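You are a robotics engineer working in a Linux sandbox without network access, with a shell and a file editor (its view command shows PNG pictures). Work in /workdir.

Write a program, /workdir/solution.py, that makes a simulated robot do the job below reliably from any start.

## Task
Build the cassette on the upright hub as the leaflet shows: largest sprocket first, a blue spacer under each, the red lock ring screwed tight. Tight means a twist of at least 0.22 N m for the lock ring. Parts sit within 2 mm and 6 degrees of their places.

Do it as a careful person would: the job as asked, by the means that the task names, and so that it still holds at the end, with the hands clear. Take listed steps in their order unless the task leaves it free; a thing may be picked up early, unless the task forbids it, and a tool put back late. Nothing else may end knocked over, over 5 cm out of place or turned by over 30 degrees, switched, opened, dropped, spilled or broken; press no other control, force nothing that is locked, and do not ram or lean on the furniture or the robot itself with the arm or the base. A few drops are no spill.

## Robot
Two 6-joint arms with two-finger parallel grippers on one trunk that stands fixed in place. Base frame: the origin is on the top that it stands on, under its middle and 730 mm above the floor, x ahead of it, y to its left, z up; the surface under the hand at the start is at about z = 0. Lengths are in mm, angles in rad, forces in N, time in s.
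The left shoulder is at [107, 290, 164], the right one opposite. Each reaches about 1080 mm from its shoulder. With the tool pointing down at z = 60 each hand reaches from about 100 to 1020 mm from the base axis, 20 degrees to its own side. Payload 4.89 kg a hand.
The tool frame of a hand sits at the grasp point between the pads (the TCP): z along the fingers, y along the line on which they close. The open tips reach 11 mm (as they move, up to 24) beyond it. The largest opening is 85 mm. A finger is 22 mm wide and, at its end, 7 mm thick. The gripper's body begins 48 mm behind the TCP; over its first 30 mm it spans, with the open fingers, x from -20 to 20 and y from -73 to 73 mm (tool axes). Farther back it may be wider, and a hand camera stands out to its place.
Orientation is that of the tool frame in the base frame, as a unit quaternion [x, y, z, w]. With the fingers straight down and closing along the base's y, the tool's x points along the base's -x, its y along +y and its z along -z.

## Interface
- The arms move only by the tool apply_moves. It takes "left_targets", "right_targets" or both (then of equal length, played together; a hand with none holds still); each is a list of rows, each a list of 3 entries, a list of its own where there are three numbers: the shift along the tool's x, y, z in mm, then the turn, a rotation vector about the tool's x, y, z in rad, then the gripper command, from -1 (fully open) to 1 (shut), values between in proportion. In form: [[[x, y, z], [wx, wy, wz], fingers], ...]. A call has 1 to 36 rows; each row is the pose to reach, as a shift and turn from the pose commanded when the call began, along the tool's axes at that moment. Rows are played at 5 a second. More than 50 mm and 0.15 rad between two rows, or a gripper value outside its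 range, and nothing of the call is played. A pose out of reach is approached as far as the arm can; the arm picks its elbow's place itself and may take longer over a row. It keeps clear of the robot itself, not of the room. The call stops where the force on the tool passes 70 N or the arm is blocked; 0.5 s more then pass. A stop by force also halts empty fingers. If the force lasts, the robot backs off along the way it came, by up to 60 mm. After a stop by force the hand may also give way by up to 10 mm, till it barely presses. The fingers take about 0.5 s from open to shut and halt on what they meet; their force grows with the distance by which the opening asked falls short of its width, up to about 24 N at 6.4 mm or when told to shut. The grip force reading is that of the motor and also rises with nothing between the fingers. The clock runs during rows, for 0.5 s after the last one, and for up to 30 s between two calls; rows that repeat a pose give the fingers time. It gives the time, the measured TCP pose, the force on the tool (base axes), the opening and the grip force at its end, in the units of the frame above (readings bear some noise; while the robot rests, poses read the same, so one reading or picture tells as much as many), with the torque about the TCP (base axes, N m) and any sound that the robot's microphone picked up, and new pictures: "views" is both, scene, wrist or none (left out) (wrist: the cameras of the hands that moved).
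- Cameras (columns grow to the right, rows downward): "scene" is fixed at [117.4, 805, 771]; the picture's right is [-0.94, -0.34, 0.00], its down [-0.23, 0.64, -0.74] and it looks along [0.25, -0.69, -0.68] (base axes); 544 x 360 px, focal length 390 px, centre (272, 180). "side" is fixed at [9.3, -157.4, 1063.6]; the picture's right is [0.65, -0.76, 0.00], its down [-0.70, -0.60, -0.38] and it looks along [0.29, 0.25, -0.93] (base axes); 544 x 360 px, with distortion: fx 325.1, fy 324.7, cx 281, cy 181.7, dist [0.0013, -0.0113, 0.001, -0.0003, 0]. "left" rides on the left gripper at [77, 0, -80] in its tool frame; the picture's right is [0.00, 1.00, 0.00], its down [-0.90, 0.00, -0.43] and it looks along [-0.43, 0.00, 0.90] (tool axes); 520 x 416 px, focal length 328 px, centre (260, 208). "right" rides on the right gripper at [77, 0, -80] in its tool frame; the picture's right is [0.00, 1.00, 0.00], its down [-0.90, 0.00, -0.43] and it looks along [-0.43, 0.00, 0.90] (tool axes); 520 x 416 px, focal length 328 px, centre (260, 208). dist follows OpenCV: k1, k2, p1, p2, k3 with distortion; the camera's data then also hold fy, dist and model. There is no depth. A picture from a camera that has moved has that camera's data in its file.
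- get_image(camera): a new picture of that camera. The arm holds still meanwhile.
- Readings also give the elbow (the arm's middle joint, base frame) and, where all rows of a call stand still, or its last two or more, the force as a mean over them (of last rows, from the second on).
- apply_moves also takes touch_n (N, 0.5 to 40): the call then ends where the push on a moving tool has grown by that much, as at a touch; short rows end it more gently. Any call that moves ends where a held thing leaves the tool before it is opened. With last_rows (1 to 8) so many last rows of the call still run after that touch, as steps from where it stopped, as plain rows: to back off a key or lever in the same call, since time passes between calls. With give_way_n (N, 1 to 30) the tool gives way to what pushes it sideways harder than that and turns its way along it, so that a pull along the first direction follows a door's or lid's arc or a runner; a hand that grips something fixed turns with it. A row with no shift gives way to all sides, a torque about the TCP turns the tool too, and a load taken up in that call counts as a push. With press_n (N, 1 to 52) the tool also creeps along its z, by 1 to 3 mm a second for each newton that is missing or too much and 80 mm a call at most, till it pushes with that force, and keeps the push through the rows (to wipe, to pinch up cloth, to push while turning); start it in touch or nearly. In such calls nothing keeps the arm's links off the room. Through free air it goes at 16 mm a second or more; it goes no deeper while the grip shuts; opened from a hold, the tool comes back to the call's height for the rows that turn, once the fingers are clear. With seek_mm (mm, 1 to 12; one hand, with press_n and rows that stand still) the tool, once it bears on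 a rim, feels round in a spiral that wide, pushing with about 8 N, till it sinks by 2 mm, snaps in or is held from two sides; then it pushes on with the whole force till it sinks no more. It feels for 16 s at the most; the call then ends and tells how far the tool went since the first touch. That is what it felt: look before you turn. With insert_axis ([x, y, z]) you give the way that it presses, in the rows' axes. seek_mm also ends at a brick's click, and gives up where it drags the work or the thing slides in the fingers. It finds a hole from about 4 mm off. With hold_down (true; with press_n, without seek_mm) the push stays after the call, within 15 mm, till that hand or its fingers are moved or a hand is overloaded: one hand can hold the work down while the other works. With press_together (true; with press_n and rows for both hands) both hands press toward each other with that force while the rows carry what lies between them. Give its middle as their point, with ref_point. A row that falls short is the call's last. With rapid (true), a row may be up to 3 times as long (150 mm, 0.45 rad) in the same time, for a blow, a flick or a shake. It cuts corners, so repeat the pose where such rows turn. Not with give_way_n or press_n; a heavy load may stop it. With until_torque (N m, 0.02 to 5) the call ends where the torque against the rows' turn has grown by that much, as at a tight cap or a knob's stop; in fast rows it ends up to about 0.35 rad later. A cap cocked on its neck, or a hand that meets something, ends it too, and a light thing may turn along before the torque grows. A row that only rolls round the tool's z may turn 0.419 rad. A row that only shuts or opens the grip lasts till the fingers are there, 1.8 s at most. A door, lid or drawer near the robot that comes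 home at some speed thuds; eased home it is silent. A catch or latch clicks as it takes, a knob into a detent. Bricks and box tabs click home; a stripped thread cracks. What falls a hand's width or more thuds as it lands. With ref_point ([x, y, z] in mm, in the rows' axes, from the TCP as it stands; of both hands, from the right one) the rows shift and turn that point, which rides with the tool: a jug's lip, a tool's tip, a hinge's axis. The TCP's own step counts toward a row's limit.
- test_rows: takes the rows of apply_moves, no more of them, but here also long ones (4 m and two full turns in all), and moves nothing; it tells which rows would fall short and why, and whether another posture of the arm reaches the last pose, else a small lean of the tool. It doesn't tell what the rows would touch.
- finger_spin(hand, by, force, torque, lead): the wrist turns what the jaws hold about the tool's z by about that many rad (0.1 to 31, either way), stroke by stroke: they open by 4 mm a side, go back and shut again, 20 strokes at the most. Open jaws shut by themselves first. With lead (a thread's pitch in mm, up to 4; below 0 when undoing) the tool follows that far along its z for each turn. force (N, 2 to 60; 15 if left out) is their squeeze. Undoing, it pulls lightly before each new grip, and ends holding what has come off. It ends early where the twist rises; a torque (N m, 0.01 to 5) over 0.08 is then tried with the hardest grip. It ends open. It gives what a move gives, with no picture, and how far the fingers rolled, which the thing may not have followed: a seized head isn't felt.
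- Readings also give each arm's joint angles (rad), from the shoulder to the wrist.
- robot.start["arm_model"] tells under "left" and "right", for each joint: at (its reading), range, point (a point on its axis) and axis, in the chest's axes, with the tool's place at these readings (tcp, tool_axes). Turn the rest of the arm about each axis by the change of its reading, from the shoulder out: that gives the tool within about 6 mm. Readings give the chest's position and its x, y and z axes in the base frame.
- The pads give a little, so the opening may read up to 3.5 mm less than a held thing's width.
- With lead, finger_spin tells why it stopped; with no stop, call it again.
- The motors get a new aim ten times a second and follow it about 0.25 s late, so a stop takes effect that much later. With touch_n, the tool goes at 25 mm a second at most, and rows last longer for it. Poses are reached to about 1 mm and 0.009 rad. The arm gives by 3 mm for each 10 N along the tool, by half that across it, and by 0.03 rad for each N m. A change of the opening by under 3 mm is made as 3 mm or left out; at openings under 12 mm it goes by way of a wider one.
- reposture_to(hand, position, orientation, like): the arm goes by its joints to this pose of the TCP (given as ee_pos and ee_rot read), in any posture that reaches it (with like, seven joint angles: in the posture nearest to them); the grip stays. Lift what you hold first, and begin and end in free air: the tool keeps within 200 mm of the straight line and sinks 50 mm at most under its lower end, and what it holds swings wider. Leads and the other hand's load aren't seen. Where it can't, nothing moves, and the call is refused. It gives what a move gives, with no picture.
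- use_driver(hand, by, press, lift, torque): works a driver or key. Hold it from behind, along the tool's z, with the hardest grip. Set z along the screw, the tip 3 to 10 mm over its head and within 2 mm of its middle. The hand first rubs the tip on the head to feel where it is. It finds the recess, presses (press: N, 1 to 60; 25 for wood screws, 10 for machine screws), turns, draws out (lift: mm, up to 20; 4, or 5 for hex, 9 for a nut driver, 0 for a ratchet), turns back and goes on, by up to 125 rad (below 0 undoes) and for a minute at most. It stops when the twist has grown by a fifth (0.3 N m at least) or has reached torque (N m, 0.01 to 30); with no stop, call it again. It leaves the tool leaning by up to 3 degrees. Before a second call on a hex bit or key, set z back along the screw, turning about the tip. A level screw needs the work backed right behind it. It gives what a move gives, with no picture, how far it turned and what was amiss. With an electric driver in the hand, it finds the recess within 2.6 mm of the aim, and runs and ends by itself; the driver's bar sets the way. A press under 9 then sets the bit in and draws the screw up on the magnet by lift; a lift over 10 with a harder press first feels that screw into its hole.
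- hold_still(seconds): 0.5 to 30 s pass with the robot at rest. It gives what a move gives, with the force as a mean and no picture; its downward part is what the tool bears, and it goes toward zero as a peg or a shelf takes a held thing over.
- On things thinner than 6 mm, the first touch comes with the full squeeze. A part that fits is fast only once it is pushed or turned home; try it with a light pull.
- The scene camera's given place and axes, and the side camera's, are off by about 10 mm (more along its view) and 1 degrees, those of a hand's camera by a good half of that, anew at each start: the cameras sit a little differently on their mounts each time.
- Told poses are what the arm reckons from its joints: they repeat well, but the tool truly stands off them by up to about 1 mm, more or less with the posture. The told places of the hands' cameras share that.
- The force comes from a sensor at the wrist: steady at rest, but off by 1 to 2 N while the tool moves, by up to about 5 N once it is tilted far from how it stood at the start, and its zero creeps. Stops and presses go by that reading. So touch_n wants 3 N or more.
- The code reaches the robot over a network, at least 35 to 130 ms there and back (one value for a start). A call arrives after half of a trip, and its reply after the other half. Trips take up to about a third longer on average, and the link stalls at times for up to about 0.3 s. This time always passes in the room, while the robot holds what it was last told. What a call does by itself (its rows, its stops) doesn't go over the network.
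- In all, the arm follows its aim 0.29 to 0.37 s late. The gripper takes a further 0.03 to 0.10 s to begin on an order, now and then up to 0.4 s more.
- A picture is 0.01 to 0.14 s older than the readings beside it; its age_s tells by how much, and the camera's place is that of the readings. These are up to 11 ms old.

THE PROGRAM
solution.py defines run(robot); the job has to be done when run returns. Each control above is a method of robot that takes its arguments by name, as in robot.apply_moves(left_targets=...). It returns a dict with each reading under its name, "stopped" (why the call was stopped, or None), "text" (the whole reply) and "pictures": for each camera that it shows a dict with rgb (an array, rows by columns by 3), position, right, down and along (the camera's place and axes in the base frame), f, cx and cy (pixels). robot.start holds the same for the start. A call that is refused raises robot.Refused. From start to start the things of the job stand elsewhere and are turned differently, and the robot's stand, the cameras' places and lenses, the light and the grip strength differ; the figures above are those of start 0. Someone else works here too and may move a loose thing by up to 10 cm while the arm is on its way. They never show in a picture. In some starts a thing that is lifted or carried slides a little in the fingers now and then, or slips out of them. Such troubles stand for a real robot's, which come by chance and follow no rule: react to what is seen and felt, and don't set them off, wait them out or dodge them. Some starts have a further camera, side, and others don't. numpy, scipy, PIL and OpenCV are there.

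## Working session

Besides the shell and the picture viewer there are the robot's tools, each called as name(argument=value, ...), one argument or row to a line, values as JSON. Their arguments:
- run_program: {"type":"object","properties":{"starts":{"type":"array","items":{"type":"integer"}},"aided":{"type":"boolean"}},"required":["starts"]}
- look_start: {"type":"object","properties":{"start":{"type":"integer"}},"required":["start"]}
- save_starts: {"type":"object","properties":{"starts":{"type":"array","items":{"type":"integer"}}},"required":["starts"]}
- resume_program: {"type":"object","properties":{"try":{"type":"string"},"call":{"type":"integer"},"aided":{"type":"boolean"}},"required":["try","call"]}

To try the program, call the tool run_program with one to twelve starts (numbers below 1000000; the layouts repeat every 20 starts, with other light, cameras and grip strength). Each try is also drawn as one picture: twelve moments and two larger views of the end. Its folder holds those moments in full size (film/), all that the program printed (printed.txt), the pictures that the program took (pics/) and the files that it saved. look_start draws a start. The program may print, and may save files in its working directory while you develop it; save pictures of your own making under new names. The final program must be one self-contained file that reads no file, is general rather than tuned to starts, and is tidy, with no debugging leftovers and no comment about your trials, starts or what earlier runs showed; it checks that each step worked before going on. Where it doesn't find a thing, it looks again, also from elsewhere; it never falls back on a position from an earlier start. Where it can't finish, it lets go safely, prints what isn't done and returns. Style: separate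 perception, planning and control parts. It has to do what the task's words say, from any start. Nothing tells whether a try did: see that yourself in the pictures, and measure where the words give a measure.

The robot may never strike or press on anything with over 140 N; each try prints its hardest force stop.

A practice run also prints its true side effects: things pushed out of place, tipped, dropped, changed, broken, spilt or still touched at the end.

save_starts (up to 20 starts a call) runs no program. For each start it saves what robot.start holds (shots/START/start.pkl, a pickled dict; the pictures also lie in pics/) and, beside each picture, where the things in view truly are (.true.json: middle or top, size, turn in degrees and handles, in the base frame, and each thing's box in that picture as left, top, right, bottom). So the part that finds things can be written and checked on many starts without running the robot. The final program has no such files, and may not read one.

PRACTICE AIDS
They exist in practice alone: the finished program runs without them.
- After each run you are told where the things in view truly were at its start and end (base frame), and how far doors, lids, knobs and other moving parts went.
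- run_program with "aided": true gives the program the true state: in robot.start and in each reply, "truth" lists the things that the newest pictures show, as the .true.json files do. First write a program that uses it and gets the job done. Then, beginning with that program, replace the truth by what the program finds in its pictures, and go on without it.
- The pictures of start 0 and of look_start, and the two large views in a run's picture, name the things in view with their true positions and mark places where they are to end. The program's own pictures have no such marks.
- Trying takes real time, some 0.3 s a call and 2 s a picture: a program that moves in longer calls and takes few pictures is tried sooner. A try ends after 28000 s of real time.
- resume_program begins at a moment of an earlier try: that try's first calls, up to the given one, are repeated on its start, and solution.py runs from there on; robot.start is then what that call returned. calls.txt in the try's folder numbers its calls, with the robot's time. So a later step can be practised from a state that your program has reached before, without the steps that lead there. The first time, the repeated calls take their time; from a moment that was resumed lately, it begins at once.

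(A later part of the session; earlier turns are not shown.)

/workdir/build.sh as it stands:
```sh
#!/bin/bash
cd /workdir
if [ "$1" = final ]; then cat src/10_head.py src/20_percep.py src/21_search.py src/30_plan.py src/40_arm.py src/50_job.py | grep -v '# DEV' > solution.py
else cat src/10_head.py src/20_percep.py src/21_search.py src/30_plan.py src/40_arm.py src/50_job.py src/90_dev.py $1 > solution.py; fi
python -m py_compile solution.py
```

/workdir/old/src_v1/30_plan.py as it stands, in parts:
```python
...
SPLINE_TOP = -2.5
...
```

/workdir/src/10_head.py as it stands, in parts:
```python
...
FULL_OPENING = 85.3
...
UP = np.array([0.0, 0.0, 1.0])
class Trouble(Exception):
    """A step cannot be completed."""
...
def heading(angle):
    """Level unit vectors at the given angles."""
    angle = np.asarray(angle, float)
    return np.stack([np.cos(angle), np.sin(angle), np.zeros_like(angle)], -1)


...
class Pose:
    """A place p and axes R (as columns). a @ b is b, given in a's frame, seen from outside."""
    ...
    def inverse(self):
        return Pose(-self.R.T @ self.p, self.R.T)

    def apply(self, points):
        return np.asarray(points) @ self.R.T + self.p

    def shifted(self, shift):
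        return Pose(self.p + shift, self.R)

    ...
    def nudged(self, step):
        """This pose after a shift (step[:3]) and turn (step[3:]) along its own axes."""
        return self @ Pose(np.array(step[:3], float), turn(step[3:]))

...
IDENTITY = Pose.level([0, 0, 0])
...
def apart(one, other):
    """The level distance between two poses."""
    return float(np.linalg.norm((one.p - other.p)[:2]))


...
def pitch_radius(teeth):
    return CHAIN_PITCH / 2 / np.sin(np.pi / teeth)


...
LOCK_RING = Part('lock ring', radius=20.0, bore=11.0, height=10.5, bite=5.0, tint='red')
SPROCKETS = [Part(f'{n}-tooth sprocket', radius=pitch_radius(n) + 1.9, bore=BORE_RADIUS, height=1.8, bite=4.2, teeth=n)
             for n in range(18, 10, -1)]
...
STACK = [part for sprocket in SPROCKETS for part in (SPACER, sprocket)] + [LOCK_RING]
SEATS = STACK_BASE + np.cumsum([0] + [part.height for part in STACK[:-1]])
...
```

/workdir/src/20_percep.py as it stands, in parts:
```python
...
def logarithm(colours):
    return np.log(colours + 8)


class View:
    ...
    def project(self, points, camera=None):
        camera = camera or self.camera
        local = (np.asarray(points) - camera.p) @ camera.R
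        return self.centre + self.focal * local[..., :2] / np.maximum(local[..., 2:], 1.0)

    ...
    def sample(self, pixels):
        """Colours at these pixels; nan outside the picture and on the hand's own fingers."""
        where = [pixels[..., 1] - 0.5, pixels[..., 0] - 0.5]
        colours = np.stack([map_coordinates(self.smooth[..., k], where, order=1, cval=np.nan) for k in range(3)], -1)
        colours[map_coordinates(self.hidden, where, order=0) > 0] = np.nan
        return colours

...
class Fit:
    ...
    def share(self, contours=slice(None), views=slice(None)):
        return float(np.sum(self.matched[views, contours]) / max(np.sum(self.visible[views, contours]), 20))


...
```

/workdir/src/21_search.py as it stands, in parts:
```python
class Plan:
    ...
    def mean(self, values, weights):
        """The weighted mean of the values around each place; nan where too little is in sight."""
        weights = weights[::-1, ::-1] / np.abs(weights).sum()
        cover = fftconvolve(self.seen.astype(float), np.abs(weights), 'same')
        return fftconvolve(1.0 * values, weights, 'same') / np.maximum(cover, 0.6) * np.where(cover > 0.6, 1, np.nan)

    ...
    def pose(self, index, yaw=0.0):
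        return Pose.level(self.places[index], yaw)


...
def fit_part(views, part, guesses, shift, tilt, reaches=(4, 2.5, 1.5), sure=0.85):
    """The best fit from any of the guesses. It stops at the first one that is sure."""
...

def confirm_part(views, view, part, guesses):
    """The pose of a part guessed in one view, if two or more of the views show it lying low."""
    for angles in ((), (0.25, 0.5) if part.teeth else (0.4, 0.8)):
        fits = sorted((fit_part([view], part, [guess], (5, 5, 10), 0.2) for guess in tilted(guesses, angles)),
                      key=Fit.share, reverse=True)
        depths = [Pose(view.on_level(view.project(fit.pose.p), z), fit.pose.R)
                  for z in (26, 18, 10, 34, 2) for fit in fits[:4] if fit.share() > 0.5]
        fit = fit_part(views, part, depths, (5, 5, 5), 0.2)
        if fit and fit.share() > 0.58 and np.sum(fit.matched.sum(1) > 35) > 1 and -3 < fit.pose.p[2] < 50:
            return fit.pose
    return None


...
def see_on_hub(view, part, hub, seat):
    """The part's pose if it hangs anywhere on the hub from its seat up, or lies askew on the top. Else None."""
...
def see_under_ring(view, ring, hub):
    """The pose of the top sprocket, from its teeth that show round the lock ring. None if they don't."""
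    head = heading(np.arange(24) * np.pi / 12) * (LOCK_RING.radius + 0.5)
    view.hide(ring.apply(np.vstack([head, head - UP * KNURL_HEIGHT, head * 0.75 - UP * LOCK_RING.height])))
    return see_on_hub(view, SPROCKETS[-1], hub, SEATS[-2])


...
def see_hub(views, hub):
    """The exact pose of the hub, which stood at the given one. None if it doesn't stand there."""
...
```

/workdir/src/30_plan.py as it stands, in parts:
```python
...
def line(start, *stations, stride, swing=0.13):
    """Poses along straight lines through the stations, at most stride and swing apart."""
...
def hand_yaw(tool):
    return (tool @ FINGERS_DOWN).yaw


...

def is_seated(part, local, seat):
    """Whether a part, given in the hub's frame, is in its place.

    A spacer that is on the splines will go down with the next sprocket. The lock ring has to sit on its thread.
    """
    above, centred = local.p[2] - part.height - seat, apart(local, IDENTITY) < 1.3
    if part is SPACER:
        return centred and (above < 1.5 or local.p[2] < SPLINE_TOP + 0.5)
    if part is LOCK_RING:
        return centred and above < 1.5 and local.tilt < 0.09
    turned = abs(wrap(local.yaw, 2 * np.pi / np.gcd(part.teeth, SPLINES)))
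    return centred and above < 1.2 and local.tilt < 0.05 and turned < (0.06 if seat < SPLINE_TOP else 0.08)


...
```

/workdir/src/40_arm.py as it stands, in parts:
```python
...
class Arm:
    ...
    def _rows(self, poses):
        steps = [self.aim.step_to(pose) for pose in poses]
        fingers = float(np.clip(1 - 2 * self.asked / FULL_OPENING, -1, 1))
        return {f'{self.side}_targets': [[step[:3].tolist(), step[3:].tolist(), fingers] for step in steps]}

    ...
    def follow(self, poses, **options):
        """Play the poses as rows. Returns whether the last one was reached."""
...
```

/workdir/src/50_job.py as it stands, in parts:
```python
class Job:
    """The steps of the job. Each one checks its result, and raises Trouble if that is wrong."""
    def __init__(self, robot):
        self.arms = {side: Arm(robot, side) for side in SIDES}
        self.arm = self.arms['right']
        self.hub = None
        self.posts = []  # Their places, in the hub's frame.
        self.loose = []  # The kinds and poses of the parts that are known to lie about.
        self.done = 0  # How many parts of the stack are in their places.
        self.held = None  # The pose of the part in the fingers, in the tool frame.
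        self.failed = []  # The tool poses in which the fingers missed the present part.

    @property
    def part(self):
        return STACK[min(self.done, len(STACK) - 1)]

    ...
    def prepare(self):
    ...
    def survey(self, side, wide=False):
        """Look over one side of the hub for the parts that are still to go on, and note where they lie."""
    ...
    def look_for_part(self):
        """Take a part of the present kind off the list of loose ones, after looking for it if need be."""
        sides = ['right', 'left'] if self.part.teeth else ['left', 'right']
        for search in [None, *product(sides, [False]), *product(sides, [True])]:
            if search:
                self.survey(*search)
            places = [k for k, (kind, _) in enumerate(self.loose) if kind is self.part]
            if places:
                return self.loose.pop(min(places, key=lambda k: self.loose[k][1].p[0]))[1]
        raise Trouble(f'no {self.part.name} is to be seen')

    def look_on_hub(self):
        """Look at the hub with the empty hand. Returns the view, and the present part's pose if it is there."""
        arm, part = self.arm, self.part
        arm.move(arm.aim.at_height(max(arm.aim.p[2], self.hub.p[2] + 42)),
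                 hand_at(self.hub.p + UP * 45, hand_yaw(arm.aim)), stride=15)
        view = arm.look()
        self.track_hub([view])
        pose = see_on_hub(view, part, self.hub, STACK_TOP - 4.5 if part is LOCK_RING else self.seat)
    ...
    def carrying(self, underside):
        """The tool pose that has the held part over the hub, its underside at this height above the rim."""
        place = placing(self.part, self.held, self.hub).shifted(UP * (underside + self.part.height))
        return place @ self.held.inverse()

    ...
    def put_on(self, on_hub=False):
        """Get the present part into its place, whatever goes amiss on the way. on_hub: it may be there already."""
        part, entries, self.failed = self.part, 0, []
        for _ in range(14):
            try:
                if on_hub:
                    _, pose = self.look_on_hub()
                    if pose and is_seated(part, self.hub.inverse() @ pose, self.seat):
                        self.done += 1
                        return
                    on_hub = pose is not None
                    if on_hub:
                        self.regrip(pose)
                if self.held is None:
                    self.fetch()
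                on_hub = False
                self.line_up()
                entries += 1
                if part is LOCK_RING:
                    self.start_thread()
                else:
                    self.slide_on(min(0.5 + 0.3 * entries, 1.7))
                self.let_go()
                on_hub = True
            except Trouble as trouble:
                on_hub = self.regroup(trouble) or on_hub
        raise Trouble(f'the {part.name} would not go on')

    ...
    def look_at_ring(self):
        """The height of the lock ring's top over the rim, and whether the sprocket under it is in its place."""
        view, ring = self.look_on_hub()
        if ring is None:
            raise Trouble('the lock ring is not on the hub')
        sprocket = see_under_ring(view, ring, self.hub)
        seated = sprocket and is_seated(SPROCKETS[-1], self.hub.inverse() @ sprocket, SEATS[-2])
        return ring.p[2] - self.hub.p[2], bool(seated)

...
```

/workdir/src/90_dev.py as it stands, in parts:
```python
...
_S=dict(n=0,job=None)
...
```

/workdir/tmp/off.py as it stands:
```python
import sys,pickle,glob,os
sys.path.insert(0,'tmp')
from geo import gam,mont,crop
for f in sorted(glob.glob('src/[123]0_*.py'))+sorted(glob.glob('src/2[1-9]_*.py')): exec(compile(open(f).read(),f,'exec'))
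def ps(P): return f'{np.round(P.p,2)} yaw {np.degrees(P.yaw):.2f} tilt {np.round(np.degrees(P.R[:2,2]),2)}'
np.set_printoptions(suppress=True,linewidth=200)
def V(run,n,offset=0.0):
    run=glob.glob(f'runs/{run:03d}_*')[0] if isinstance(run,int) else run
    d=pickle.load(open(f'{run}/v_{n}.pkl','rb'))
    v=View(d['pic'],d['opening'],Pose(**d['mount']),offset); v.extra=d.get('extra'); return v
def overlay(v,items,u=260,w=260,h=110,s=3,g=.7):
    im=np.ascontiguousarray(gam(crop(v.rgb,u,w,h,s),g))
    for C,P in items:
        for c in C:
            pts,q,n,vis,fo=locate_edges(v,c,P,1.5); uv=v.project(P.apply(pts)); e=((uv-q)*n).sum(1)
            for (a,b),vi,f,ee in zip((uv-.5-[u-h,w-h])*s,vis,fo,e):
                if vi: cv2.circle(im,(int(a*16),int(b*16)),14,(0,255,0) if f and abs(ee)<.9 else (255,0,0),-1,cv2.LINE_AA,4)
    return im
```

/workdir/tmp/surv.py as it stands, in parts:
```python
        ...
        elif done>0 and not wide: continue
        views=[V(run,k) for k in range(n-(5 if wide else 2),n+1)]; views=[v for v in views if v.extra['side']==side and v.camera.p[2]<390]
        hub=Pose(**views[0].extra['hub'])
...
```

```bash
cd /workdir && sed -i 's/v.camera.p\[2\]<390/v.told.p[2]<392/' tmp/surv.py && time OMP_NUM_THREADS=1 python tmp/surv.py 2>&1 | sed 's/np.float64//g' | tail -40
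```

```text
91 [[0.73       0.71       0.81      ]
 [0.748      0.74       0.83799998]
 [0.81       0.85       0.88999999]
 [0.93       0.98       0.94      ]]
(0.65, 0.59, (0.3), 11, 't1009', 'left', [-158.0, 23.0, 17.0])
(0.65, 0.62, (0.37), 11, 't1009', 'right', [-155.0, -11.0, 25.0])
(0.72, 0.63, (0.48), 11, 't1009', 'right', [-156.0, -12.0, 24.0])
(0.71, 0.68, (0.51), 11, 't1009', 'right', [-155.0, -12.0, 25.0])
(0.55, 0.42, (0.3), 11, 't1009', 'right', [-164.0, 1.0, 10.0])
(0.71, 0.68, (0.45), 11, 'rt104', 'left', [-158.0, 3.0, 21.0])
(0.66, 0.59, (0.26), 11, 'art41', 'left', [-166.0, 23.0, 16.0])
(0.66, 0.59, (0.36), 11, '50015', 'left', [-164.0, 0.0, 7.0])
(0.73, 0.76, (0.14), 11, 'art62', 'left', [-165.0, 20.0, 16.0])
(0.65, 0.55, (0.34), 11, 'art62', 'right', [-171.0, -4.0, -1.0])
(0.63, 0.63, (0.13), 11, 'art62', 'right', [-161.0, -8.0, 10.0])
(0.62, 0.58, (0.53), 11, 'art62', 'right', [-166.0, -3.0, 3.0])
(0.65, 0.65, (0.5), 11, 'art62', 'right', [-164.0, -6.0, 8.0])
real	4m14.504s
user	3m57.745s
sys	0m13.976s
```

```bash
cd /workdir && grep -E "#1[5-7] " runs/037_start83/trace.txt | grep -v "hub \[3" | cut -c1-160 | head -24; for d in runs/037_*; do echo $d $(grep -h "held" $d/trace.txt | grep -v spin | python -c "
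import sys,re,numpy as np
a=np.array([[float(x) for x in re.findall(r'-?\d+\.\d+',l.split('held')[1])] for l in sys.stdin])
print(np.abs(a[:,0]).max(),np.abs(a[:,1]).max(),'dmax',np.abs(a[1::2]-a[:-1:2]).max(0))"); done; grep -h -E "TROUBLE|stop " runs/017_*/trace.txt | cut -c1-230 | head -12
```

```text
[736 #15 v94] pick 11-tooth sprocket [314.8, -40.1, 24.7] y28.8 t[0.0, 0.0] hand 70 0.0
[741 #15 v94] grip 48.7 bite 4.4 [0.4 0.4 0.5] [ 0.1  0.1 -0.1]
[747 #15 v95] held [-0.0, -0.1, -16.7] y-40.8 t[0.3, -0.4]
[750 #15 v96] held [0.2, -0.1, -16.8] y-40.6 t[0.5, -0.2]
[754 #15 v96] entry -0.4 of -0.4 [0.7 0.9 3.1] 0.01
[757 #15 v97] on hub [0.2, -0.2, 0.7] y0.1 t[0.0, 0.2] want 1.4 [[59 27]] [[55 27]]
[770 #16 v99] pick lock ring [437.7, 398.8, 19.9] y0.0 t[0.0, 0.0] hand 0 0.0
[774 #16 v99] grip 39.7 bite 4.4 [0.8 0.1 0.3] [-0.5 -0.4 -0.8]
[779 #16 v100] held [-0.8, -0.2, -18.1] y0.2 t[-1.4, -0.3]
[782 #16 v101] held [-1.1, -0.0, -17.8] y0.2 t[-1.3, 0.5]
[786 #16 v101] stop left [336.1, 95.0, 162.1] y-10.0 t[1.1, -0.8] [ 0.6  1.9 -0.5] stopped in row 12 (left hand): the force on the tool changed by as much as wa
[786 #16 v101] ring down 1.1 [ 0.6  1.9 -0.5]
[790 #16 v102] on hub [-0.2, -0.2, 12.9] y0.0 t[-0.4, 1.2] want 7.4 [[72 56]] [[67 33]]
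[791 #17 v103] on hub [-0.1, -0.1, 12.9] y-0.0 t[-0.3, 1.5] want 7.4 [[72 57]] [[65 32]]
[791 #17 v103] on hub [-0.1, 0.0, 0.9] y0.3 t[-0.5, -0.2] want 1.4 [[23  0]] [[17  0]]
[791 #17 v103] on hub [-0.1, 0.1, 1.3] y-0.1 t[-2.5, -1.8] want 1.4 [[23  0]] [[19  0]]
[791 #17 v103] TROUBLE the top sprocket has shifted under the lock ring
[792 #17 v104] on hub [-0.1, -0.2, 12.9] y0.0 t[-0.3, 1.5] want 7.4 [[72 56]] [[65 34]]
[792 #17 v104] on hub [-0.1, 0.0, 0.9] y0.3 t[-0.2, -0.4] want 1.4 [[23  0]] [[18  0]]
[840 #17 v104] spin 12.9 ['fingers rolled: -5.271', 'strokes: 6', 'stopped: it has come off its thread and is still held']
[858 #15 v105] on hub [0.1, -0.1, 0.9] y0.3 t[0.1, 0.1] want 1.4 [[60 27]] [[56 27]]
[859 #16 v106] on hub [-0.0, 0.0, 6.7] y0.0 t[0.5, -1.8] want 7.4 [[72 59]] [[5 0]]
[859 #16 v106] on hub [0.1, 0.0, 6.9] y-0.0 t[-0.5, -7.6] want 7.4 [[72 62]] [[6 0]]
[859 #16 v106] on hub [-0.6, -2.8, 12.9] y0.0 t[-16.6, -0.1] want 7.4 [[72 58]] [[5 0]]
runs/037_start1009 4.9 0.4 dmax [1.3 0.2 2.9 0.1 4. 1.3]
runs/037_start104 1.0 0.3 dmax [0.3 0.1 0.3 0.1 0.8 0.3]
runs/037_start127 2.0 0.3 dmax [0.3 0.3 0.2 0.2 1.2 1.5]
runs/037_start146 1.1 0.4 dmax [0.3 0.1 0.2 0.2 1.1 0.7]
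runs/037_start41 1.4 0.2 dmax [0.3 0.1 0.2 0.2 0.4 0.8]
runs/037_start50015 1.1 0.3 dmax [0.6 0.1 0.3 0.1 2. 0.6]
runs/037_start62 1.6 0.1 dmax [0.4 0.1 0.3 0.2 1.1 0.7]
runs/037_start83 1.2 0.2 dmax [0.4 0.2 0.3 0.3 1.1 0.8]
[680 #14 v89] TROUBLE the fingers missed the spacer
[719 #14 v95] stop left [411.1, 209.6, 41.0] y-89.7 t[2.2, -25.8] [ 1.1  2.1 -2.2] stopped in row 1 (left hand): the force on the tool passed its limit at 70 N (the readings are from after the stop); the commanded pose is now the 
[724 #14 v95] stop left [388.0, 77.1, 193.7] y-19.1 t[0.5, 0.1] [0.9 0.9 0.3] stopped in row 11 (left hand): the held thing left the tool; the commanded pose is now the measured one
[724 #14 v95] TROUBLE the left hand did not get through (stopped in row 11 (left hand): the held thing left the tool; the commanded pose is now the measured one)
[731 #14 v97] TROUBLE the spacer is not on the hub
[781 #14 v106] TROUBLE the spacer is not where it was
[926 #16 v128] stop left [335.7, 94.9, 162.3] y-10.1 t[0.8, -0.2] [1.6 0.  0.7] stopped in row 12 (left hand): the force on the tool changed by as much as was asked; the commanded pose now lies on the row's line, as far along as t
[489 #9 v64] TROUBLE the fingers missed the 14-tooth sprocket
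[530 #9 v70] stop right [416.7, -144.3, 42.5] y42.2 t[-0.1, -0.1] [-0.6 -0.4  0.2] stopped in row 2 (right hand): the held thing left the tool; the commanded pose is now the measured one
[530 #9 v70] TROUBLE the fingers missed the 14-tooth sprocket
[572 #9 v76] stop right [389.6, -94.9, 35.9] y93.3 t[-0.1, 0.1] [-0.6 -0.2  0. ] stopped in row 2 (right hand): the force on the tool passed its limit at 70 N (the readings are from after the stop); the commanded pose is now the m
[572 #9 v76] TROUBLE the fingers missed the 14-tooth sprocket
```

```bash
cd /workdir && grep -E "held|grip|entry|down" runs/037_start1009/trace.txt | cut -c1-90 | awk 'NR>0' | grep -B2 -A3 -E "held \[-?[2-9]\." | head -40; for d in runs/017_*; do echo $d; grep -E "left the tool" $d/trace.txt | cut -c1-110 | head -4; done
```

```text
[401 #6 v51] down -19.3 of -19.5 [ 0.1 -0.5  1. ] 0.06
[423 #7 v54] grip 64.8 bite 4.1 [-0.2 -0.1  0.2] [-0.5  0.2 -0.5]
[427 #7 v55] held [-4.9, -0.1, -13.4] y53.4 t[1.2, -1.1]
[430 #7 v56] held [-4.8, -0.1, -13.5] y53.4 t[1.2, -0.9]
[439 #7 v56] entry -7.0 of -6.5 [ 0.2 -1.1 -0.4] 0.02
[443 #7 v56] down -19.4 of -19.6 [-0.4  0.4  0.7] 0.02
[464 #8 v59] grip 40.8 bite 4.6 [-0.1 -0.5  0.3] [-0.6 -0.1 -0.1]
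runs/017_start0
[724 #14 v95] stop left [388.0, 77.1, 193.7] y-19.1 t[0.5, 0.1] [0.9 0.9 0.3] stopped in row 11 (left hand): t
[724 #14 v95] TROUBLE the left hand did not get through (stopped in row 11 (left hand): the held thing left th
runs/017_start5
[530 #9 v70] stop right [416.7, -144.3, 42.5] y42.2 t[-0.1, -0.1] [-0.6 -0.4  0.2] stopped in row 2 (right han
runs/017_start6
[573 #11 v74] stop right [426.3, 58.4, 188.4] y-41.8 t[0.1, -0.0] [-0.3  0.4  0.7] stopped in row 12 (right ha
[573 #11 v74] TROUBLE the right hand did not get through (stopped in row 12 (right hand): the held thing left 
```

```bash
cd /workdir && grep -n "def tooth_pattern\|self.empty" src/*.py | head; python - <<'E'
p='src/21_search.py'; s=open(p).read()
if 'def tooth_pattern' not in s:
    s=s.replace('''def confirm_part(views, view, part, guesses):''','''def tooth_pattern(view, part, pose):
    """How alike, from 0 to 1, all of a sprocket's teeth differ in colour from the gaps beside them."""
    places = heading(np.arange(2 * part.teeth) * np.pi / part.teeth) * (pitch_radius(part.teeth) - 0.6)
    logs = logarithm(view.sample(view.project(pose.apply(places))))
    steps = logs[1::2] - (logs[::2] + np.roll(logs[::2], -1, 0)) / 2
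    steps = steps[~np.isnan(steps[:, 0])]
    return np.linalg.norm(steps.mean(0)) / np.sqrt(np.sum(steps ** 2, 1).mean() + 1e-9) if len(steps) > 4 else 0


def confirm_part(views, view, part, guesses):''')
    s=s.replace('''        if fit and fit.share() > 0.58 and np.sum(fit.matched.sum(1) > 35) > 1 and -3 < fit.pose.p[2] < 50:
            return fit.pose
''','''        if fit and fit.share() > 0.58 and np.sum(fit.matched.sum(1) > 35) > 1 and -3 < fit.pose.p[2] < 50:
            if not part.teeth or tooth_pattern(view, part, fit.pose) > 0.65:
                return fit.pose
''')
    s=s.replace('''    return see_on_hub(view, SPROCKETS[-1], hub, SEATS[-2])
''','''    fit = fit_part([view], SPROCKETS[-1], [hub.shifted(UP * (STACK_TOP - 0.4))], (1, 1, 0.3), 0)
    trace('under', ps(hub.inverse() @ fit.pose), fit.visible, fit.matched)  # DEV
    return fit.pose if fit.share() > 0.5 else None
''')
    open(p,'w').write(s)
E
cat > tmp/under.py <<'E'
trace=lambda *a:None
exec(open('tmp/off.py').read())
import re
for run in sorted(glob.glob('runs/03[57]_*')):
    out=[]
    for n in sorted({int(m[1]) for l in open(run+'/trace.txt') if (m:=re.match(r'\[\d+ #17 v(\d+)\] on hub',l))}):
        v=V(run,n); hub=see_hub([v],Pose(**v.extra['hub'])); ring=see_on_hub(v,LOCK_RING,hub,STACK_TOP-4.5)
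        res=[]
        trace=lambda *a:res.append(a)
        s=see_under_ring(v,ring,hub); l=hub.inverse()@s if s else None
        bad=[]
        for step in ([2.5,0,0,0,0,0],[0,2.5,0,0,0,0],[0,0,0,0,0,.12],[0,0,0,0,0,.28]):
            h2=hub.nudged(step); s2=see_under_ring(v,ring,h2); bad.append(int(bool(s2 and is_seated(SPROCKETS[-1],h2.inverse()@s2,SEATS[-2]))))
        trace=lambda *a:None
        out.append(f"{res[0][3].sum()}/{res[0][2].sum()} {np.round(l.p[:2],1) if l else None} {np.degrees(l.yaw) if l else 0:.1f} b{sum(bad)}")
    print(run[-6:],*out,sep=' | ')
E
OMP_NUM_THREADS=1 python tmp/under.py
```

```text
tart20 | 19/23 [ 0.  -0.1] 0.0 b1 | 16/20 [0.1 0. ] 0.4 b1 | 18/22 [0.1 0. ] -0.7 b1 | 18/21 [-0.1 -0.1] -2.0 b0
tart25 | 14/17 [-0.2  1. ] 0.6 b1 | 15/18 [-0.4  1.1] 0.6 b2 | 16/19 [-0.   1.3] -1.5 b1
rt1009
art104 | 18/22 [-0.1 -0.2] -0.1 b2 | 18/21 [-0.1 -0.2] 0.1 b0 | 22/22 [-0.2 -0.2] -0.9 b1 | 20/22 [-0.1 -0.4] -1.4 b0
art127 | 16/19 [-0.3 -0.4] 1.7 b0 | 18/20 [0.1 0. ] 0.7 b1 | 16/21 [0.  0.1] -0.3 b2 | 20/22 [-0.1 -0.2] -0.7 b1
art146 | 18/23 [0.1 0. ] 0.0 b1 | 23/24 [ 0.3 -0. ] -0.2 b1 | 19/21 [ 0.2 -0. ] -1.4 b0 | 20/25 [ 0.  -0.3] -1.6 b0
tart41 | 16/20 [ 0.  -0.2] -0.3 b0 | 22/22 [-0.  -0.2] 0.1 b1 | 18/20 [-0.  -0.1] -0.2 b0 | 18/22 [ 0.1 -0.1] -0.1 b1 | 21/22 [ 0.1 -0.1] -0.7 b1 | 18/20 [-0.1 -0.1] -1.4 b2
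t50015 | 16/20 [-0.  -0.2] 0.0 b1 | 16/20 [ 0.1 -0.3] -0.3 b1 | 18/22 [ 0.  -0.3] -1.2 b0 | 18/23 [-0.1 -0.5] -1.4 b0
tart62
tart83 | 17/22 [-0.1 -0.1] 0.3 b0 | 17/22 [-0.1 -0.1] 0.3 b0 | 18/22 [-0.1 -0.2] 0.5 b1 | 19/21 [-0.  -0.1] 0.2 b0 | 18/21 [ 0. -0.] -0.9 b0 | 19/23 [ 0. -0.] -1.7 b0
```

```bash
cd /workdir && python - <<'E'
p='src/21_search.py'; s=open(p).read()
s=s.replace('''    fit = fit_part([view], SPROCKETS[-1], [hub.shifted(UP * (STACK_TOP - 0.4))], (1, 1, 0.3), 0)
    trace('under', ps(hub.inverse() @ fit.pose), fit.visible, fit.matched)  # DEV
    return fit.pose if fit.share() > 0.5 else None
''','''    fits = [fit_part([view], SPROCKETS[-1], [hub.nudged([x, y, STACK_TOP - 0.4, 0, 0, yaw])], (1, 1, 0.3), 0)
            for x, y, yaw in product((0, -2.5, 2.5), (0, -2.5, 2.5), (0, -0.12, 0.12, -0.24, 0.24))]
    fit = max(fits, key=lambda fit: fit.share() + 0.15 * (fit is fits[0]))
    trace('under', ps(hub.inverse() @ fit.pose), fit.visible, fit.matched)  # DEV
    return fit.pose if fit.share() > 0.5 else None
''')
open(p,'w').write(s)
E
time OMP_NUM_THREADS=1 python tmp/under.py
```

```text
tart20 | 19/23 [ 0.  -0.1] 0.0 b0 | 16/20 [0.1 0. ] 0.4 b0 | 18/22 [0.1 0. ] -0.7 b0 | 18/21 [-0.1 -0.1] -2.0 b0
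tart25 | 14/17 [-0.2  1. ] 0.6 b1 | 15/18 [-0.4  1.1] 0.6 b0 | 16/19 [-0.   1.3] -1.5 b1
rt1009
art104 | 18/22 [-0.1 -0.2] -0.1 b1 | 18/21 [-0.1 -0.2] 0.1 b0 | 22/22 [-0.2 -0.2] -0.9 b0 | 20/22 [-0.1 -0.4] -1.4 b0
art127 | 16/19 [-0.3 -0.4] 1.7 b0 | 18/20 [0.1 0. ] 0.7 b0 | 16/21 [0.  0.1] -0.3 b0 | 20/22 [-0.1 -0.2] -0.7 b0
art146 | 18/23 [0.1 0. ] 0.0 b0 | 23/24 [ 0.3 -0. ] -0.2 b0 | 19/21 [ 0.2 -0. ] -1.4 b0 | 20/25 [ 0.  -0.3] -1.6 b0
tart41 | 16/20 [ 0.  -0.2] -0.3 b0 | 22/22 [-0.  -0.2] 0.1 b0 | 18/20 [-0.  -0.1] -0.2 b0 | 18/22 [ 0.1 -0.1] -0.1 b0 | 21/22 [ 0.1 -0.1] -0.7 b0 | 18/20 [-0.1 -0.1] -1.4 b0
t50015 | 16/20 [-0.  -0.2] 0.0 b0 | 16/20 [ 0.1 -0.3] -0.3 b0 | 18/22 [ 0.  -0.3] -1.2 b0 | 18/23 [-0.1 -0.5] -1.4 b0
tart62
tart83 | 17/22 [-0.1 -0.1] 0.3 b0 | 17/22 [-0.1 -0.1] 0.3 b0 | 18/22 [-0.1 -0.2] 0.5 b1 | 19/21 [-0.  -0.1] 0.2 b0 | 18/21 [ 0. -0.] -0.9 b0 | 19/23 [ 0. -0.] -1.7 b0
real	1m14.417s
user	1m13.635s
sys	0m0.166s
```

```bash
cd /workdir && python - <<'E'
p='src/30_plan.py'; s=open(p).read()
s=s.replace('''def is_seated(part, local, seat):
    """Whether a part, given in the hub's frame, is in its place.
''','''def is_seated(part, local, seat, slack=1.0):
    """Whether a part, given in the hub's frame, is in its place. slack widens the limits across and about the axle.
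''')
s=s.replace("apart(local, IDENTITY) < 1.3\n","apart(local, IDENTITY) < 1.3 * slack\n")
s=s.replace("turned < (0.06 if seat < SPLINE_TOP else 0.08)","turned < 0.06 * slack")
open(p,'w').write(s)
p='src/50_job.py'; s=open(p).read()
s=s.replace("self.hub.inverse() @ sprocket, SEATS[-2])","self.hub.inverse() @ sprocket, SEATS[-2], slack=1.4)")
s=s.replace('''        self.failed = []  # The tool poses in which the fingers missed the present part.
''','''        self.visited = []  # The poses at which the present part has been gone for.
        self.failed = []  # The tool poses in which the fingers missed it.
''')
s=s.replace('''        """Take a part of the present kind off the list of loose ones, after looking for it if need be."""
        sides = ['right', 'left'] if self.part.teeth else ['left', 'right']
        for search in [None, *product(sides, [False]), *product(sides, [True])]:
            if search:
                self.survey(*search)
            places = [k for k, (kind, _) in enumerate(self.loose) if kind is self.part]
            if places:
                return self.loose.pop(min(places, key=lambda k: self.loose[k][1].p[0]))[1]
        raise Trouble(f'no {self.part.name} is to be seen')
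''','''        """Take a part of the present kind off the list of loose ones, after looking for it if need be.

        The one nearest the robot goes first. A place that has twice been gone to in vain is the last resort.
        """
        sides = ['right', 'left'] if self.part.teeth else ['left', 'right']
        for search in [None, *product(sides, [False]), *product(sides, [True])]:
            if search:
                self.survey(*search)
            choices = sorted((sum(apart(pose, other) < 25 for other in self.visited), pose.p[0], k)
                             for k, (kind, pose) in enumerate(self.loose) if kind is self.part)
            if choices and choices[0][0] < 2:
                break
        if not choices:
            raise Trouble(f'no {self.part.name} is to be seen')
        self.visited.append(self.loose.pop(choices[0][-1])[1])
        return self.visited[-1]
''')
s=s.replace("        part, entries, self.failed = self.part, 0, []\n","        part, entries, self.visited, self.failed = self.part, 0, [], []\n")
open(p,'w').write(s)
E
cat > src/dev13.py <<'E'
_line_up=Job.line_up
def _dropping(self):
    if _S['drops']>0:
        _S['drops']-=1; arm=self.arm; rng=_S['rng']
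        goal=self.carrying(36).shifted(55*heading(hand_yaw(self.carrying(0))))
        poses=line(arm.aim,goal,stride=35.0)[:36]; rows=arm._rows(poses); k=rng.integers(0,len(poses))
        for r in rows[f'{arm.side}_targets'][k:k+4]: r[2]=float(np.clip(1-2*(self.part.width+10)/FULL_OPENING,-1,1))
        arm.reading=arm.robot.apply_moves(**rows,views='none'); arm.aim=arm.pose
        trace('DROP',self.part.name,np.round(poses[k].p),arm.opening)
        arm.follow([arm.aim]*3)
    _line_up(self)
Job.line_up=_dropping
_put=Job.put_on
def _build(self):
    self.prepare()
    for k in range(6):
        _S['drops']=1; _put(self); trace('PLACED',self.done)
    self.done=len(STACK)-1
    def stop(self): raise KeyError
    Job.start_thread=stop; _S['drops']=2
    try: _put(self)
    except KeyError: trace('RING OK')
Job.build=_build
_run=run
def run(robot):
    _S['rng']=np.random.default_rng(int(abs(robot.start['right_ee_pos'][0]*1000+robot.start['left_ee_pos'][1]*10)))
    _run(robot)
E
./build.sh src/dev13.py
```

```text
(no output)
```

run_program(
  starts=[30,31,32,33,34,28],
)

```text
start 30: the program ran to its end; ended at 1924 s after 1646 calls; force stops 0; side effects: none; picture: runs/038_start30/film.png
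truly, at the start (base frame, mm): cassette spacer middle [220.0, 235.0, 26.0], turned -90.0 degrees; eighteen tooth sprocket middle [417.0, -40.0, 25.0], turned -90.0 degrees; cassette spacer middle [220.0, 325.0, 26.0], turned -90.0 degrees; seventeen tooth sprocket middle [213.0, -145.0, 25.0], turned -73.0 degrees; cassette spacer middle [220.0, 415.0, 26.0], turned -90.0 degrees; sixteen tooth sprocket middle [417.0, -250.0, 25.0], turned -56.0 degrees; cassette spacer middle [315.0, 235.0, 26.0], turned -90.0 degrees; fifteen tooth sprocket middle [315.0, -145.0, 25.0], turned -39.0 degrees; cassette spacer middle [315.0, 325.0, 26.0], turned -90.0 degrees; fourteen tooth sprocket middle [417.0, -145.0, 25.0], turned -22.0 degrees; cassette spacer middle [315.0, 415.0, 26.0], turned -90.0 degrees; thirteen tooth sprocket middle [213.0, -40.0, 25.0], turned -5.0 degrees; cassette spacer middle [410.0, 235.0, 26.0], turned -90.0 degrees; twelve tooth sprocket middle [315.0, -250.0, 25.0], turned 12.0 degrees; cassette spacer middle [410.0, 325.0, 26.0], turned -90.0 degrees; eleven tooth sprocket middle [315.0, -40.0, 25.0], turned 29.0 degrees
truly, at the end (base frame, mm): cassette spacer middle [335.0, 95.0, 102.0], turned -34.0 degrees; eighteen tooth sprocket middle [335.0, 95.0, 100.0], turned -170.0 degrees; cassette spacer middle [335.0, 95.0, 97.0], turned -100.0 degrees; seventeen tooth sprocket middle [335.0, 95.0, 105.0], turned -90.0 degrees; cassette spacer middle [280.0, 354.0, 14.0], turned -96.0 degrees; sixteen tooth sprocket middle [335.0, 95.0, 110.0], turned -90.0 degrees; cassette spacer middle [315.0, 235.0, 26.0], turned -90.0 degrees; fifteen tooth sprocket middle [315.0, -145.0, 25.0], turned -39.0 degrees; cassette spacer middle [335.0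, 95.0, 107.0], turned -99.0 degrees; fourteen tooth sprocket middle [411.0, -151.0, 24.0], turned -10.0 degrees; cassette spacer middle [315.0, 415.0, 26.0], turned -90.0 degrees; thirteen tooth sprocket middle [206.0, -34.0, 24.0], turned -5.0 degrees; cassette spacer middle [410.0, 235.0, 26.0], turned -90.0 degrees; twelve tooth sprocket middle [315.0, -250.0, 25.0], turned 12.0 degrees; cassette spacer middle [410.0, 325.0, 26.0], turned -90.0 degrees; eleven tooth sprocket middle [307.0, -44.0, 23.0], turned 24.0 degrees
Trying again: the spacer is not in the fingers as it was.
Trying again: the 18-tooth sprocket is not in the fingers as it was.
Trying again: the spacer is not in the fingers as it was.
Trying again: the 17-tooth sprocket is not in the fingers as it was.
Trying again: the spacer is not where it was.
The fingers missed the spacer.
The fingers missed the spacer.
The fingers missed the spacer.
The fingers missed the spacer.
The fingers missed the spacer.
Trying again: the spacer is not in the fingers as it was.
Trying again: the spacer is not where it was.
Trying again: the 16-tooth sprocket is not in the fingers as it was.
Trying again: the lock ring is not in the fingers as it was.
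Trying again: the lock ring is not in the fingers as it was.
Trying again: the lock ring is not where it was.
Trying again: the lock ring is not where it was.
Trying again: the lock ring is not where it was.
Trying again: the lock ring is not where it was.
Trying again: the lock ring is not where it was.
Trying again: the lock ring is not where it was.
Trying again: the lock ring is not where it was.
Trying again: the lock ring is not where it was.
Trying again: the lock ring is not where it was.
Trying again: the lock ring is not where it was.
Trying again: the lock ring is not where it was.
Trying again: the lock ring is not where it was.
Not done (the lock ring would not go on): not on the hub: lock ring; the lock ring is not known to be tight.

start 31: the program ran to its end; ended at 1064 s after 679 calls; force stops 0; side effects: none; picture: runs/038_start31/film.png
truly, at the start (base frame, mm): cassette spacer middle [220.0, 235.0, 26.0], turned -90.0 degrees; eighteen tooth sprocket middle [417.0, -40.0, 25.0], turned -90.0 degrees; cassette spacer middle [220.0, 325.0, 26.0], turned -90.0 degrees; cassette spacer middle [220.0, 415.0, 26.0], turned -90.0 degrees; sixteen tooth sprocket middle [417.0, -250.0, 25.0], turned -56.0 degrees; cassette spacer middle [315.0, 235.0, 26.0], turned -90.0 degrees; fifteen tooth sprocket middle [315.0, -145.0, 25.0], turned -39.0 degrees; cassette spacer middle [315.0, 325.0, 26.0], turned -90.0 degrees; fourteen tooth sprocket middle [417.0, -145.0, 25.0], turned -22.0 degrees; cassette spacer middle [315.0, 415.0, 26.0], turned -90.0 degrees; thirteen tooth sprocket middle [213.0, -40.0, 25.0], turned -5.0 degrees; cassette spacer middle [410.0, 235.0, 26.0], turned -90.0 degrees; twelve tooth sprocket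 middle [315.0, -250.0, 25.0], turned 12.0 degrees; cassette spacer middle [410.0, 325.0, 26.0], turned -90.0 degrees; eleven tooth sprocket middle [315.0, -40.0, 25.0], turned 29.0 degrees; lock ring middle [325.0, 464.0, 17.0], turned 96.0 degrees
truly, at the end (base frame, mm): cassette spacer middle [335.0, 95.0, 97.0], turned -106.0 degrees; eighteen tooth sprocket middle [335.0, 95.0, 100.0], turned -170.0 degrees; cassette spacer middle [335.0, 95.0, 102.0], turned 16.0 degrees; seventeen tooth sprocket middle [335.0, 95.0, 105.0], turned -91.0 degrees; cassette spacer middle [383.0, 128.0, 28.0], turned -27.0 degrees; sixteen tooth sprocket middle [335.0, 95.0, 110.0], turned -90.0 degrees; cassette spacer middle [335.0, 95.0, 107.0], turned -99.0 degrees; fifteen tooth sprocket middle [315.0, -145.0, 25.0], turned -39.0 degrees; cassette spacer middle [379.0, 110.0, 30.0], turned -117.0 degrees; fourteen tooth sprocket middle [417.0, -145.0, 25.0], turned -22.0 degrees; cassette spacer middle [315.0, 415.0, 26.0], turned -90.0 degrees; thirteen tooth sprocket middle [213.0, -40.0, 25.0], turned -5.0 degrees; cassette spacer middle [409.0, 235.0, 26.0], turned -91.0 degrees; twelve tooth sprocket middle [315.0, -250.0, 25.0], turned 12.0 degrees; cassette spacer middle [410.0, 325.0, 26.0], turned -90.0 degrees; eleven tooth sprocket middle [315.0, -40.0, 25.0], turned 29.0 degrees
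Trying again: the spacer is not in the fingers as it was.
Trying again: the 18-tooth sprocket is not in the fingers as it was.
Trying again: the spacer is not in the fingers as it was.
Trying again: the 17-tooth sprocket is not in the fingers as it was.
Trying again: the spacer is not in the fingers as it was.
Trying again: the 16-tooth sprocket is not in the fingers as it was.
Trying again: the right hand did not get through (stopped in row 8 (right hand): the held thing left the tool; the commanded pose is now the measured one).
Trying again: the lock ring is not in the fingers as it was.
Trying again: the lock ring is not in the fingers as it was.
The cassette is built and the lock ring is tight.

start 32: the program ran to its end; ended at 1309 s after 916 calls; force stops 0; side effects: none; picture: runs/038_start32/film.png
truly, at the start (base frame, mm): cassette spacer middle [220.0, 235.0, 26.0], turned -90.0 degrees; eighteen tooth sprocket middle [417.0, -40.0, 25.0], turned -90.0 degrees; cassette spacer middle [220.0, 325.0, 26.0], turned -90.0 degrees; seventeen tooth sprocket middle [213.0, -145.0, 25.0], turned -73.0 degrees; cassette spacer middle [220.0, 415.0, 26.0], turned -90.0 degrees; sixteen tooth sprocket middle [417.0, -250.0, 25.0], turned -56.0 degrees; cassette spacer middle [315.0, 235.0, 26.0], turned -90.0 degrees; fifteen tooth sprocket middle [315.0, -145.0, 25.0], turned -39.0 degrees; cassette spacer middle [315.0, 325.0, 26.0], turned -90.0 degrees; fourteen tooth sprocket middle [417.0, -145.0, 25.0], turned -22.0 degrees; cassette spacer middle [315.0, 415.0, 26.0], turned -90.0 degrees; thirteen tooth sprocket middle [213.0, -40.0, 25.0], turned -5.0 degrees; cassette spacer middle [410.0, 235.0, 26.0], turned -90.0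 degrees; twelve tooth sprocket middle [315.0, -250.0, 25.0], turned 12.0 degrees; cassette spacer middle [410.0, 325.0, 26.0], turned -90.0 degrees; eleven tooth sprocket middle [315.0, -40.0, 25.0], turned 29.0 degrees
truly, at the end (base frame, mm): cassette spacer middle [335.0, 95.0, 107.0], turned -23.0 degrees; eighteen tooth sprocket middle [335.0, 95.0, 100.0], turned 149.0 degrees; cassette spacer middle [335.0, 95.0, 97.0], turned -101.0 degrees; seventeen tooth sprocket middle [335.0, 95.0, 105.0], turned -90.0 degrees; cassette spacer middle [345.0, 200.0, 14.0], turned -97.0 degrees; sixteen tooth sprocket middle [335.0, 95.0, 110.0], turned -90.0 degrees; cassette spacer middle [315.0, 235.0, 26.0], turned -90.0 degrees; fifteen tooth sprocket middle [304.0, -146.0, 24.0], turned -45.0 degrees; cassette spacer middle [315.0, 325.0, 26.0], turned -90.0 degrees; fourteen tooth sprocket middle [417.0, -146.0, 25.0], turned -30.0 degrees; cassette spacer middle [335.0, 95.0, 102.0], turned -97.0 degrees; thirteen tooth sprocket middle [212.0, -39.0, 25.0], turned -6.0 degrees; cassette spacer middle [410.0, 235.0, 26.0], turned -90.0 degrees; twelve tooth sprocket middle [315.0, -250.0, 25.0], turned 12.0 degrees; cassette spacer middle [410.0, 325.0, 26.0], turned -90.0 degrees; eleven tooth sprocket middle [315.0, -40.0, 25.0], turned 29.0 degrees
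Trying again: the spacer is not in the fingers as it was.
Trying again: the 18-tooth sprocket is not in the fingers as it was.
The fingers missed the 18-tooth sprocket.
Trying again: the 18-tooth sprocket is not where it was.
The fingers missed the 18-tooth sprocket.
Trying again: the spacer is not in the fingers as it was.
Trying again: the 17-tooth sprocket is not in the fingers as it was.
Trying again: the spacer is not in the fingers as it was.
Trying again: the 16-tooth sprocket is not in the fingers as it was.
Trying again: the lock ring is not in the fingers as it was.
Trying again: the lock ring is not where it was.
Trying again: the lock ring is not where it was.
Trying again: the lock ring is not where it was.
Trying again: the lock ring is not where it was.
Not done (the hub is not to be seen): not on the hub: lock ring; the lock ring is not known to be tight.
The hand could not be taken clear: the left hand did not get through (out of reach).

start 33: the program ran to its end; ended at 1234 s after 789 calls; force stops 0; side effects: none; picture: runs/038_start33/film.png
truly, at the start (base frame, mm): cassette spacer middle [220.0, 235.0, 26.0], turned -90.0 degrees; eighteen tooth sprocket middle [417.0, -40.0, 25.0], turned -90.0 degrees; cassette spacer middle [220.0, 325.0, 26.0], turned -90.0 degrees; seventeen tooth sprocket middle [213.0, -145.0, 25.0], turned -73.0 degrees; cassette spacer middle [220.0, 415.0, 26.0], turned -90.0 degrees; sixteen tooth sprocket middle [417.0, -250.0, 25.0], turned -56.0 degrees; cassette spacer middle [315.0, 235.0, 26.0], turned -90.0 degrees; fifteen tooth sprocket middle [315.0, -145.0, 25.0], turned -39.0 degrees; cassette spacer middle [315.0, 325.0, 26.0], turned -90.0 degrees; fourteen tooth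 sprocket middle [417.0, -145.0, 25.0], turned -22.0 degrees; cassette spacer middle [315.0, 415.0, 26.0], turned -90.0 degrees; thirteen tooth sprocket middle [213.0, -40.0, 25.0], turned -5.0 degrees; cassette spacer middle [410.0, 235.0, 26.0], turned -90.0 degrees; twelve tooth sprocket middle [315.0, -250.0, 25.0], turned 12.0 degrees; cassette spacer middle [410.0, 325.0, 26.0], turned -90.0 degrees; eleven tooth sprocket middle [315.0, -40.0, 25.0], turned 29.0 degrees
truly, at the end (base frame, mm): cassette spacer middle [335.0, 95.0, 102.0], turned -100.0 degrees; eighteen tooth sprocket middle [335.0, 95.0, 100.0], turned -50.0 degrees; cassette spacer middle [335.0, 95.0, 97.0], turned -100.0 degrees; seventeen tooth sprocket middle [335.0, 95.0, 105.0], turned -89.0 degrees; cassette spacer middle [427.0, 80.0, 14.0], turned -111.0 degrees; sixteen tooth sprocket middle [335.0, 95.0, 110.0], turned -91.0 degrees; cassette spacer middle [315.0, 235.0, 26.0], turned -90.0 degrees; fifteen tooth sprocket middle [315.0, -145.0, 25.0], turned -39.0 degrees; cassette spacer middle [335.0, 95.0, 107.0], turned -100.0 degrees; fourteen tooth sprocket middle [418.0, -145.0, 25.0], turned -25.0 degrees; cassette spacer middle [447.0, 54.0, 15.0], turned -61.0 degrees; thirteen tooth sprocket middle [213.0, -40.0, 25.0], turned -5.0 degrees; cassette spacer middle [410.0, 235.0, 26.0], turned -90.0 degrees; twelve tooth sprocket middle [315.0, -250.0, 25.0], turned 12.0 degrees; cassette spacer middle [410.0, 325.0, 26.0], turned -90.0 degrees; eleven tooth sprocket middle [315.0, -40.0, 25.0], turned 29.0 degrees
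Trying again: the spacer is not in the fingers as it was.
Trying again: the 18-tooth sprocket is not in the fingers as it was.
Trying again: the spacer is not in the fingers as it was.
Trying again: the 17-tooth sprocket is not in the fingers as it was.
Trying again: no 17-tooth sprocket is to be seen.
Trying again: the spacer is not in the fingers as it was.
Trying again: the 16-tooth sprocket is not in the fingers as it was.
The fingers missed the 16-tooth sprocket.
Trying again: the lock ring is not in the fingers as it was.
Trying again: the lock ring is not in the fingers as it was.
The cassette is built and the lock ring is tight.

start 34: the program ran to its end; ended at 1064 s after 709 calls; force stops 0; side effects: none; picture: runs/038_start34/film.png
truly, at the start (base frame, mm): cassette spacer middle [220.0, 235.0, 26.0], turned -90.0 degrees; eighteen tooth sprocket middle [417.0, -40.0, 25.0], turned -90.0 degrees; cassette spacer middle [220.0, 325.0, 26.0], turned -90.0 degrees; seventeen tooth sprocket middle [213.0, -145.0, 25.0], turned -73.0 degrees; cassette spacer middle [220.0, 415.0, 26.0], turned -90.0 degrees; sixteen tooth sprocket middle [417.0, -250.0, 25.0], turned -56.0 degrees; cassette spacer middle [315.0, 235.0, 26.0], turned -90.0 degrees; fifteen tooth sprocket middle [315.0, -145.0, 25.0], turned -39.0 degrees; cassette spacer middle [315.0, 325.0, 26.0], turned -90.0 degrees; fourteen tooth sprocket middle [417.0, -145.0, 25.0], turned -22.0 degrees; cassette spacer middle [315.0, 415.0, 26.0], turned -90.0 degrees; thirteen tooth sprocket middle [213.0, -40.0, 25.0], turned -5.0 degrees; cassette spacer middle [410.0, 235.0, 26.0], turned -90.0 degrees; twelve tooth sprocket middle [315.0, -250.0, 25.0], turned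 12.0 degrees; cassette spacer middle [410.0, 325.0, 26.0], turned -90.0 degrees; eleven tooth sprocket middle [315.0, -40.0, 25.0], turned 29.0 degrees
truly, at the end (base frame, mm): cassette spacer middle [335.0, 95.0, 102.0], turned -101.0 degrees; eighteen tooth sprocket middle [335.0, 95.0, 100.0], turned 110.0 degrees; cassette spacer middle [335.0, 95.0, 97.0], turned -100.0 degrees; seventeen tooth sprocket middle [335.0, 95.0, 105.0], turned -90.0 degrees; cassette spacer middle [335.0, 95.0, 107.0], turned 94.0 degrees; sixteen tooth sprocket middle [335.0, 95.0, 110.0], turned -91.0 degrees; cassette spacer middle [322.0, 237.0, 23.0], turned -73.0 degrees; fifteen tooth sprocket middle [315.0, -145.0, 25.0], turned -39.0 degrees; cassette spacer middle [315.0, 325.0, 26.0], turned -90.0 degrees; fourteen tooth sprocket middle [410.0, -151.0, 24.0], turned -14.0 degrees; cassette spacer middle [315.0, 415.0, 26.0], turned -90.0 degrees; thirteen tooth sprocket middle [213.0, -40.0, 25.0], turned -5.0 degrees; cassette spacer middle [410.0, 235.0, 26.0], turned -90.0 degrees; twelve tooth sprocket middle [315.0, -250.0, 25.0], turned 12.0 degrees; cassette spacer middle [410.0, 325.0, 26.0], turned -90.0 degrees; eleven tooth sprocket middle [315.0, -40.0, 25.0], turned 29.0 degrees
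Trying again: the spacer is not in the fingers as it was.
Trying again: the 18-tooth sprocket is not in the fingers as it was.
Trying again: the spacer is not in the fingers as it was.
Trying again: the 17-tooth sprocket is not in the fingers as it was.
The fingers missed the spacer.
Trying again: the spacer is not in the fingers as it was.
Trying again: the 16-tooth sprocket is not in the fingers as it was.
Trying again: the lock ring is not in the fingers as it was.
Trying again: the lock ring is not in the fingers as it was.
The cassette is built and the lock ring is tight.

start 28: the program ran to its end; ended at 1728 s after 1372 calls; force stops 0; side effects: none; picture: runs/038_start28/film.png
truly, at the start (base frame, mm): cassette spacer middle [270.0, 185.0, 26.0], turned -90.0 degrees; eighteen tooth sprocket middle [467.0, -90.0, 25.0], turned -90.0 degrees; cassette spacer middle [270.0, 275.0, 26.0], turned -90.0 degrees; seventeen tooth sprocket middle [263.0, -195.0, 25.0], turned -73.0 degrees; cassette spacer middle [270.0, 365.0, 26.0], turned -90.0 degrees; sixteen tooth sprocket middle [467.0, -300.0, 25.0], turned -56.0 degrees; cassette spacer middle [365.0, 185.0, 26.0], turned -90.0 degrees; fifteen tooth sprocket middle [365.0, -195.0, 25.0], turned -39.0 degrees; cassette spacer middle [365.0, 275.0, 26.0], turned -90.0 degrees; fourteen tooth sprocket middle [467.0, -195.0, 25.0], turned -22.0 degrees; cassette spacer middle [365.0, 365.0, 26.0], turned -90.0 degrees; thirteen tooth sprocket middle [263.0, -90.0, 25.0], turned -5.0 degrees; cassette spacer middle [460.0, 185.0, 26.0], turned -90.0 degrees; twelve tooth sprocket middle [365.0, -300.0, 25.0], turned 12.0 degrees; cassette spacer middle [460.0, 275.0, 26.0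], turned -90.0 degrees; eleven tooth sprocket middle [365.0, -90.0, 25.0], turned 29.0 degrees
truly, at the end (base frame, mm): cassette spacer middle [385.0, 45.0, 102.0], turned -62.0 degrees; eighteen tooth sprocket middle [385.0, 45.0, 100.0], turned -169.0 degrees; cassette spacer middle [385.0, 45.0, 97.0], turned -98.0 degrees; seventeen tooth sprocket middle [385.0, 45.0, 105.0], turned -90.0 degrees; cassette spacer middle [327.0, 286.0, 14.0], turned -93.0 degrees; sixteen tooth sprocket middle [385.0, 45.0, 110.0], turned -90.0 degrees; cassette spacer middle [365.0, 185.0, 26.0], turned -90.0 degrees; fifteen tooth sprocket middle [365.0, -195.0, 25.0], turned -39.0 degrees; cassette spacer middle [385.0, 45.0, 107.0], turned -93.0 degrees; fourteen tooth sprocket middle [467.0, -195.0, 25.0], turned -23.0 degrees; cassette spacer middle [365.0, 365.0, 26.0], turned -90.0 degrees; thirteen tooth sprocket middle [263.0, -90.0, 25.0], turned -5.0 degrees; cassette spacer middle [460.0, 185.0, 26.0], turned -90.0 degrees; twelve tooth sprocket middle [365.0, -300.0, 25.0], turned 12.0 degrees; cassette spacer middle [460.0, 275.0, 26.0], turned -90.0 degrees; eleven tooth sprocket middle [365.0, -90.0, 25.0], turned 29.0 degrees
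Trying again: the spacer is not in the fingers as it was.
Trying again: the 18-tooth sprocket is not in the fingers as it was.
Trying again: the spacer is not in the fingers as it was.
Trying again: the 17-tooth sprocket is not in the fingers as it was.
Trying again: the spacer is not in the fingers as it was.
Trying again: the 16-tooth sprocket is not in the fingers as it was.
Trying again: the lock ring is not in the fingers as it was.
Trying again: the lock ring is not in the fingers as it was.
Trying again: the lock ring is not where it was.
The fingers missed the lock ring.
Trying again: the lock ring is not where it was.
Trying again: the lock ring is not where it was.
Trying again: the lock ring is not where it was.
Trying again: the lock ring is not where it was.
Trying again: the lock ring is not where it was.
Trying again: the lock ring is not where it was.
Trying again: the lock ring is not where it was.
Trying again: the lock ring is not where it was.
Trying again: the lock ring is not where it was.
Trying again: the lock ring is not where it was.
Trying again: the lock ring is not where it was.
Not done (the lock ring would not go on): not on the hub: lock ring; the lock ring is not known to be tight.
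```

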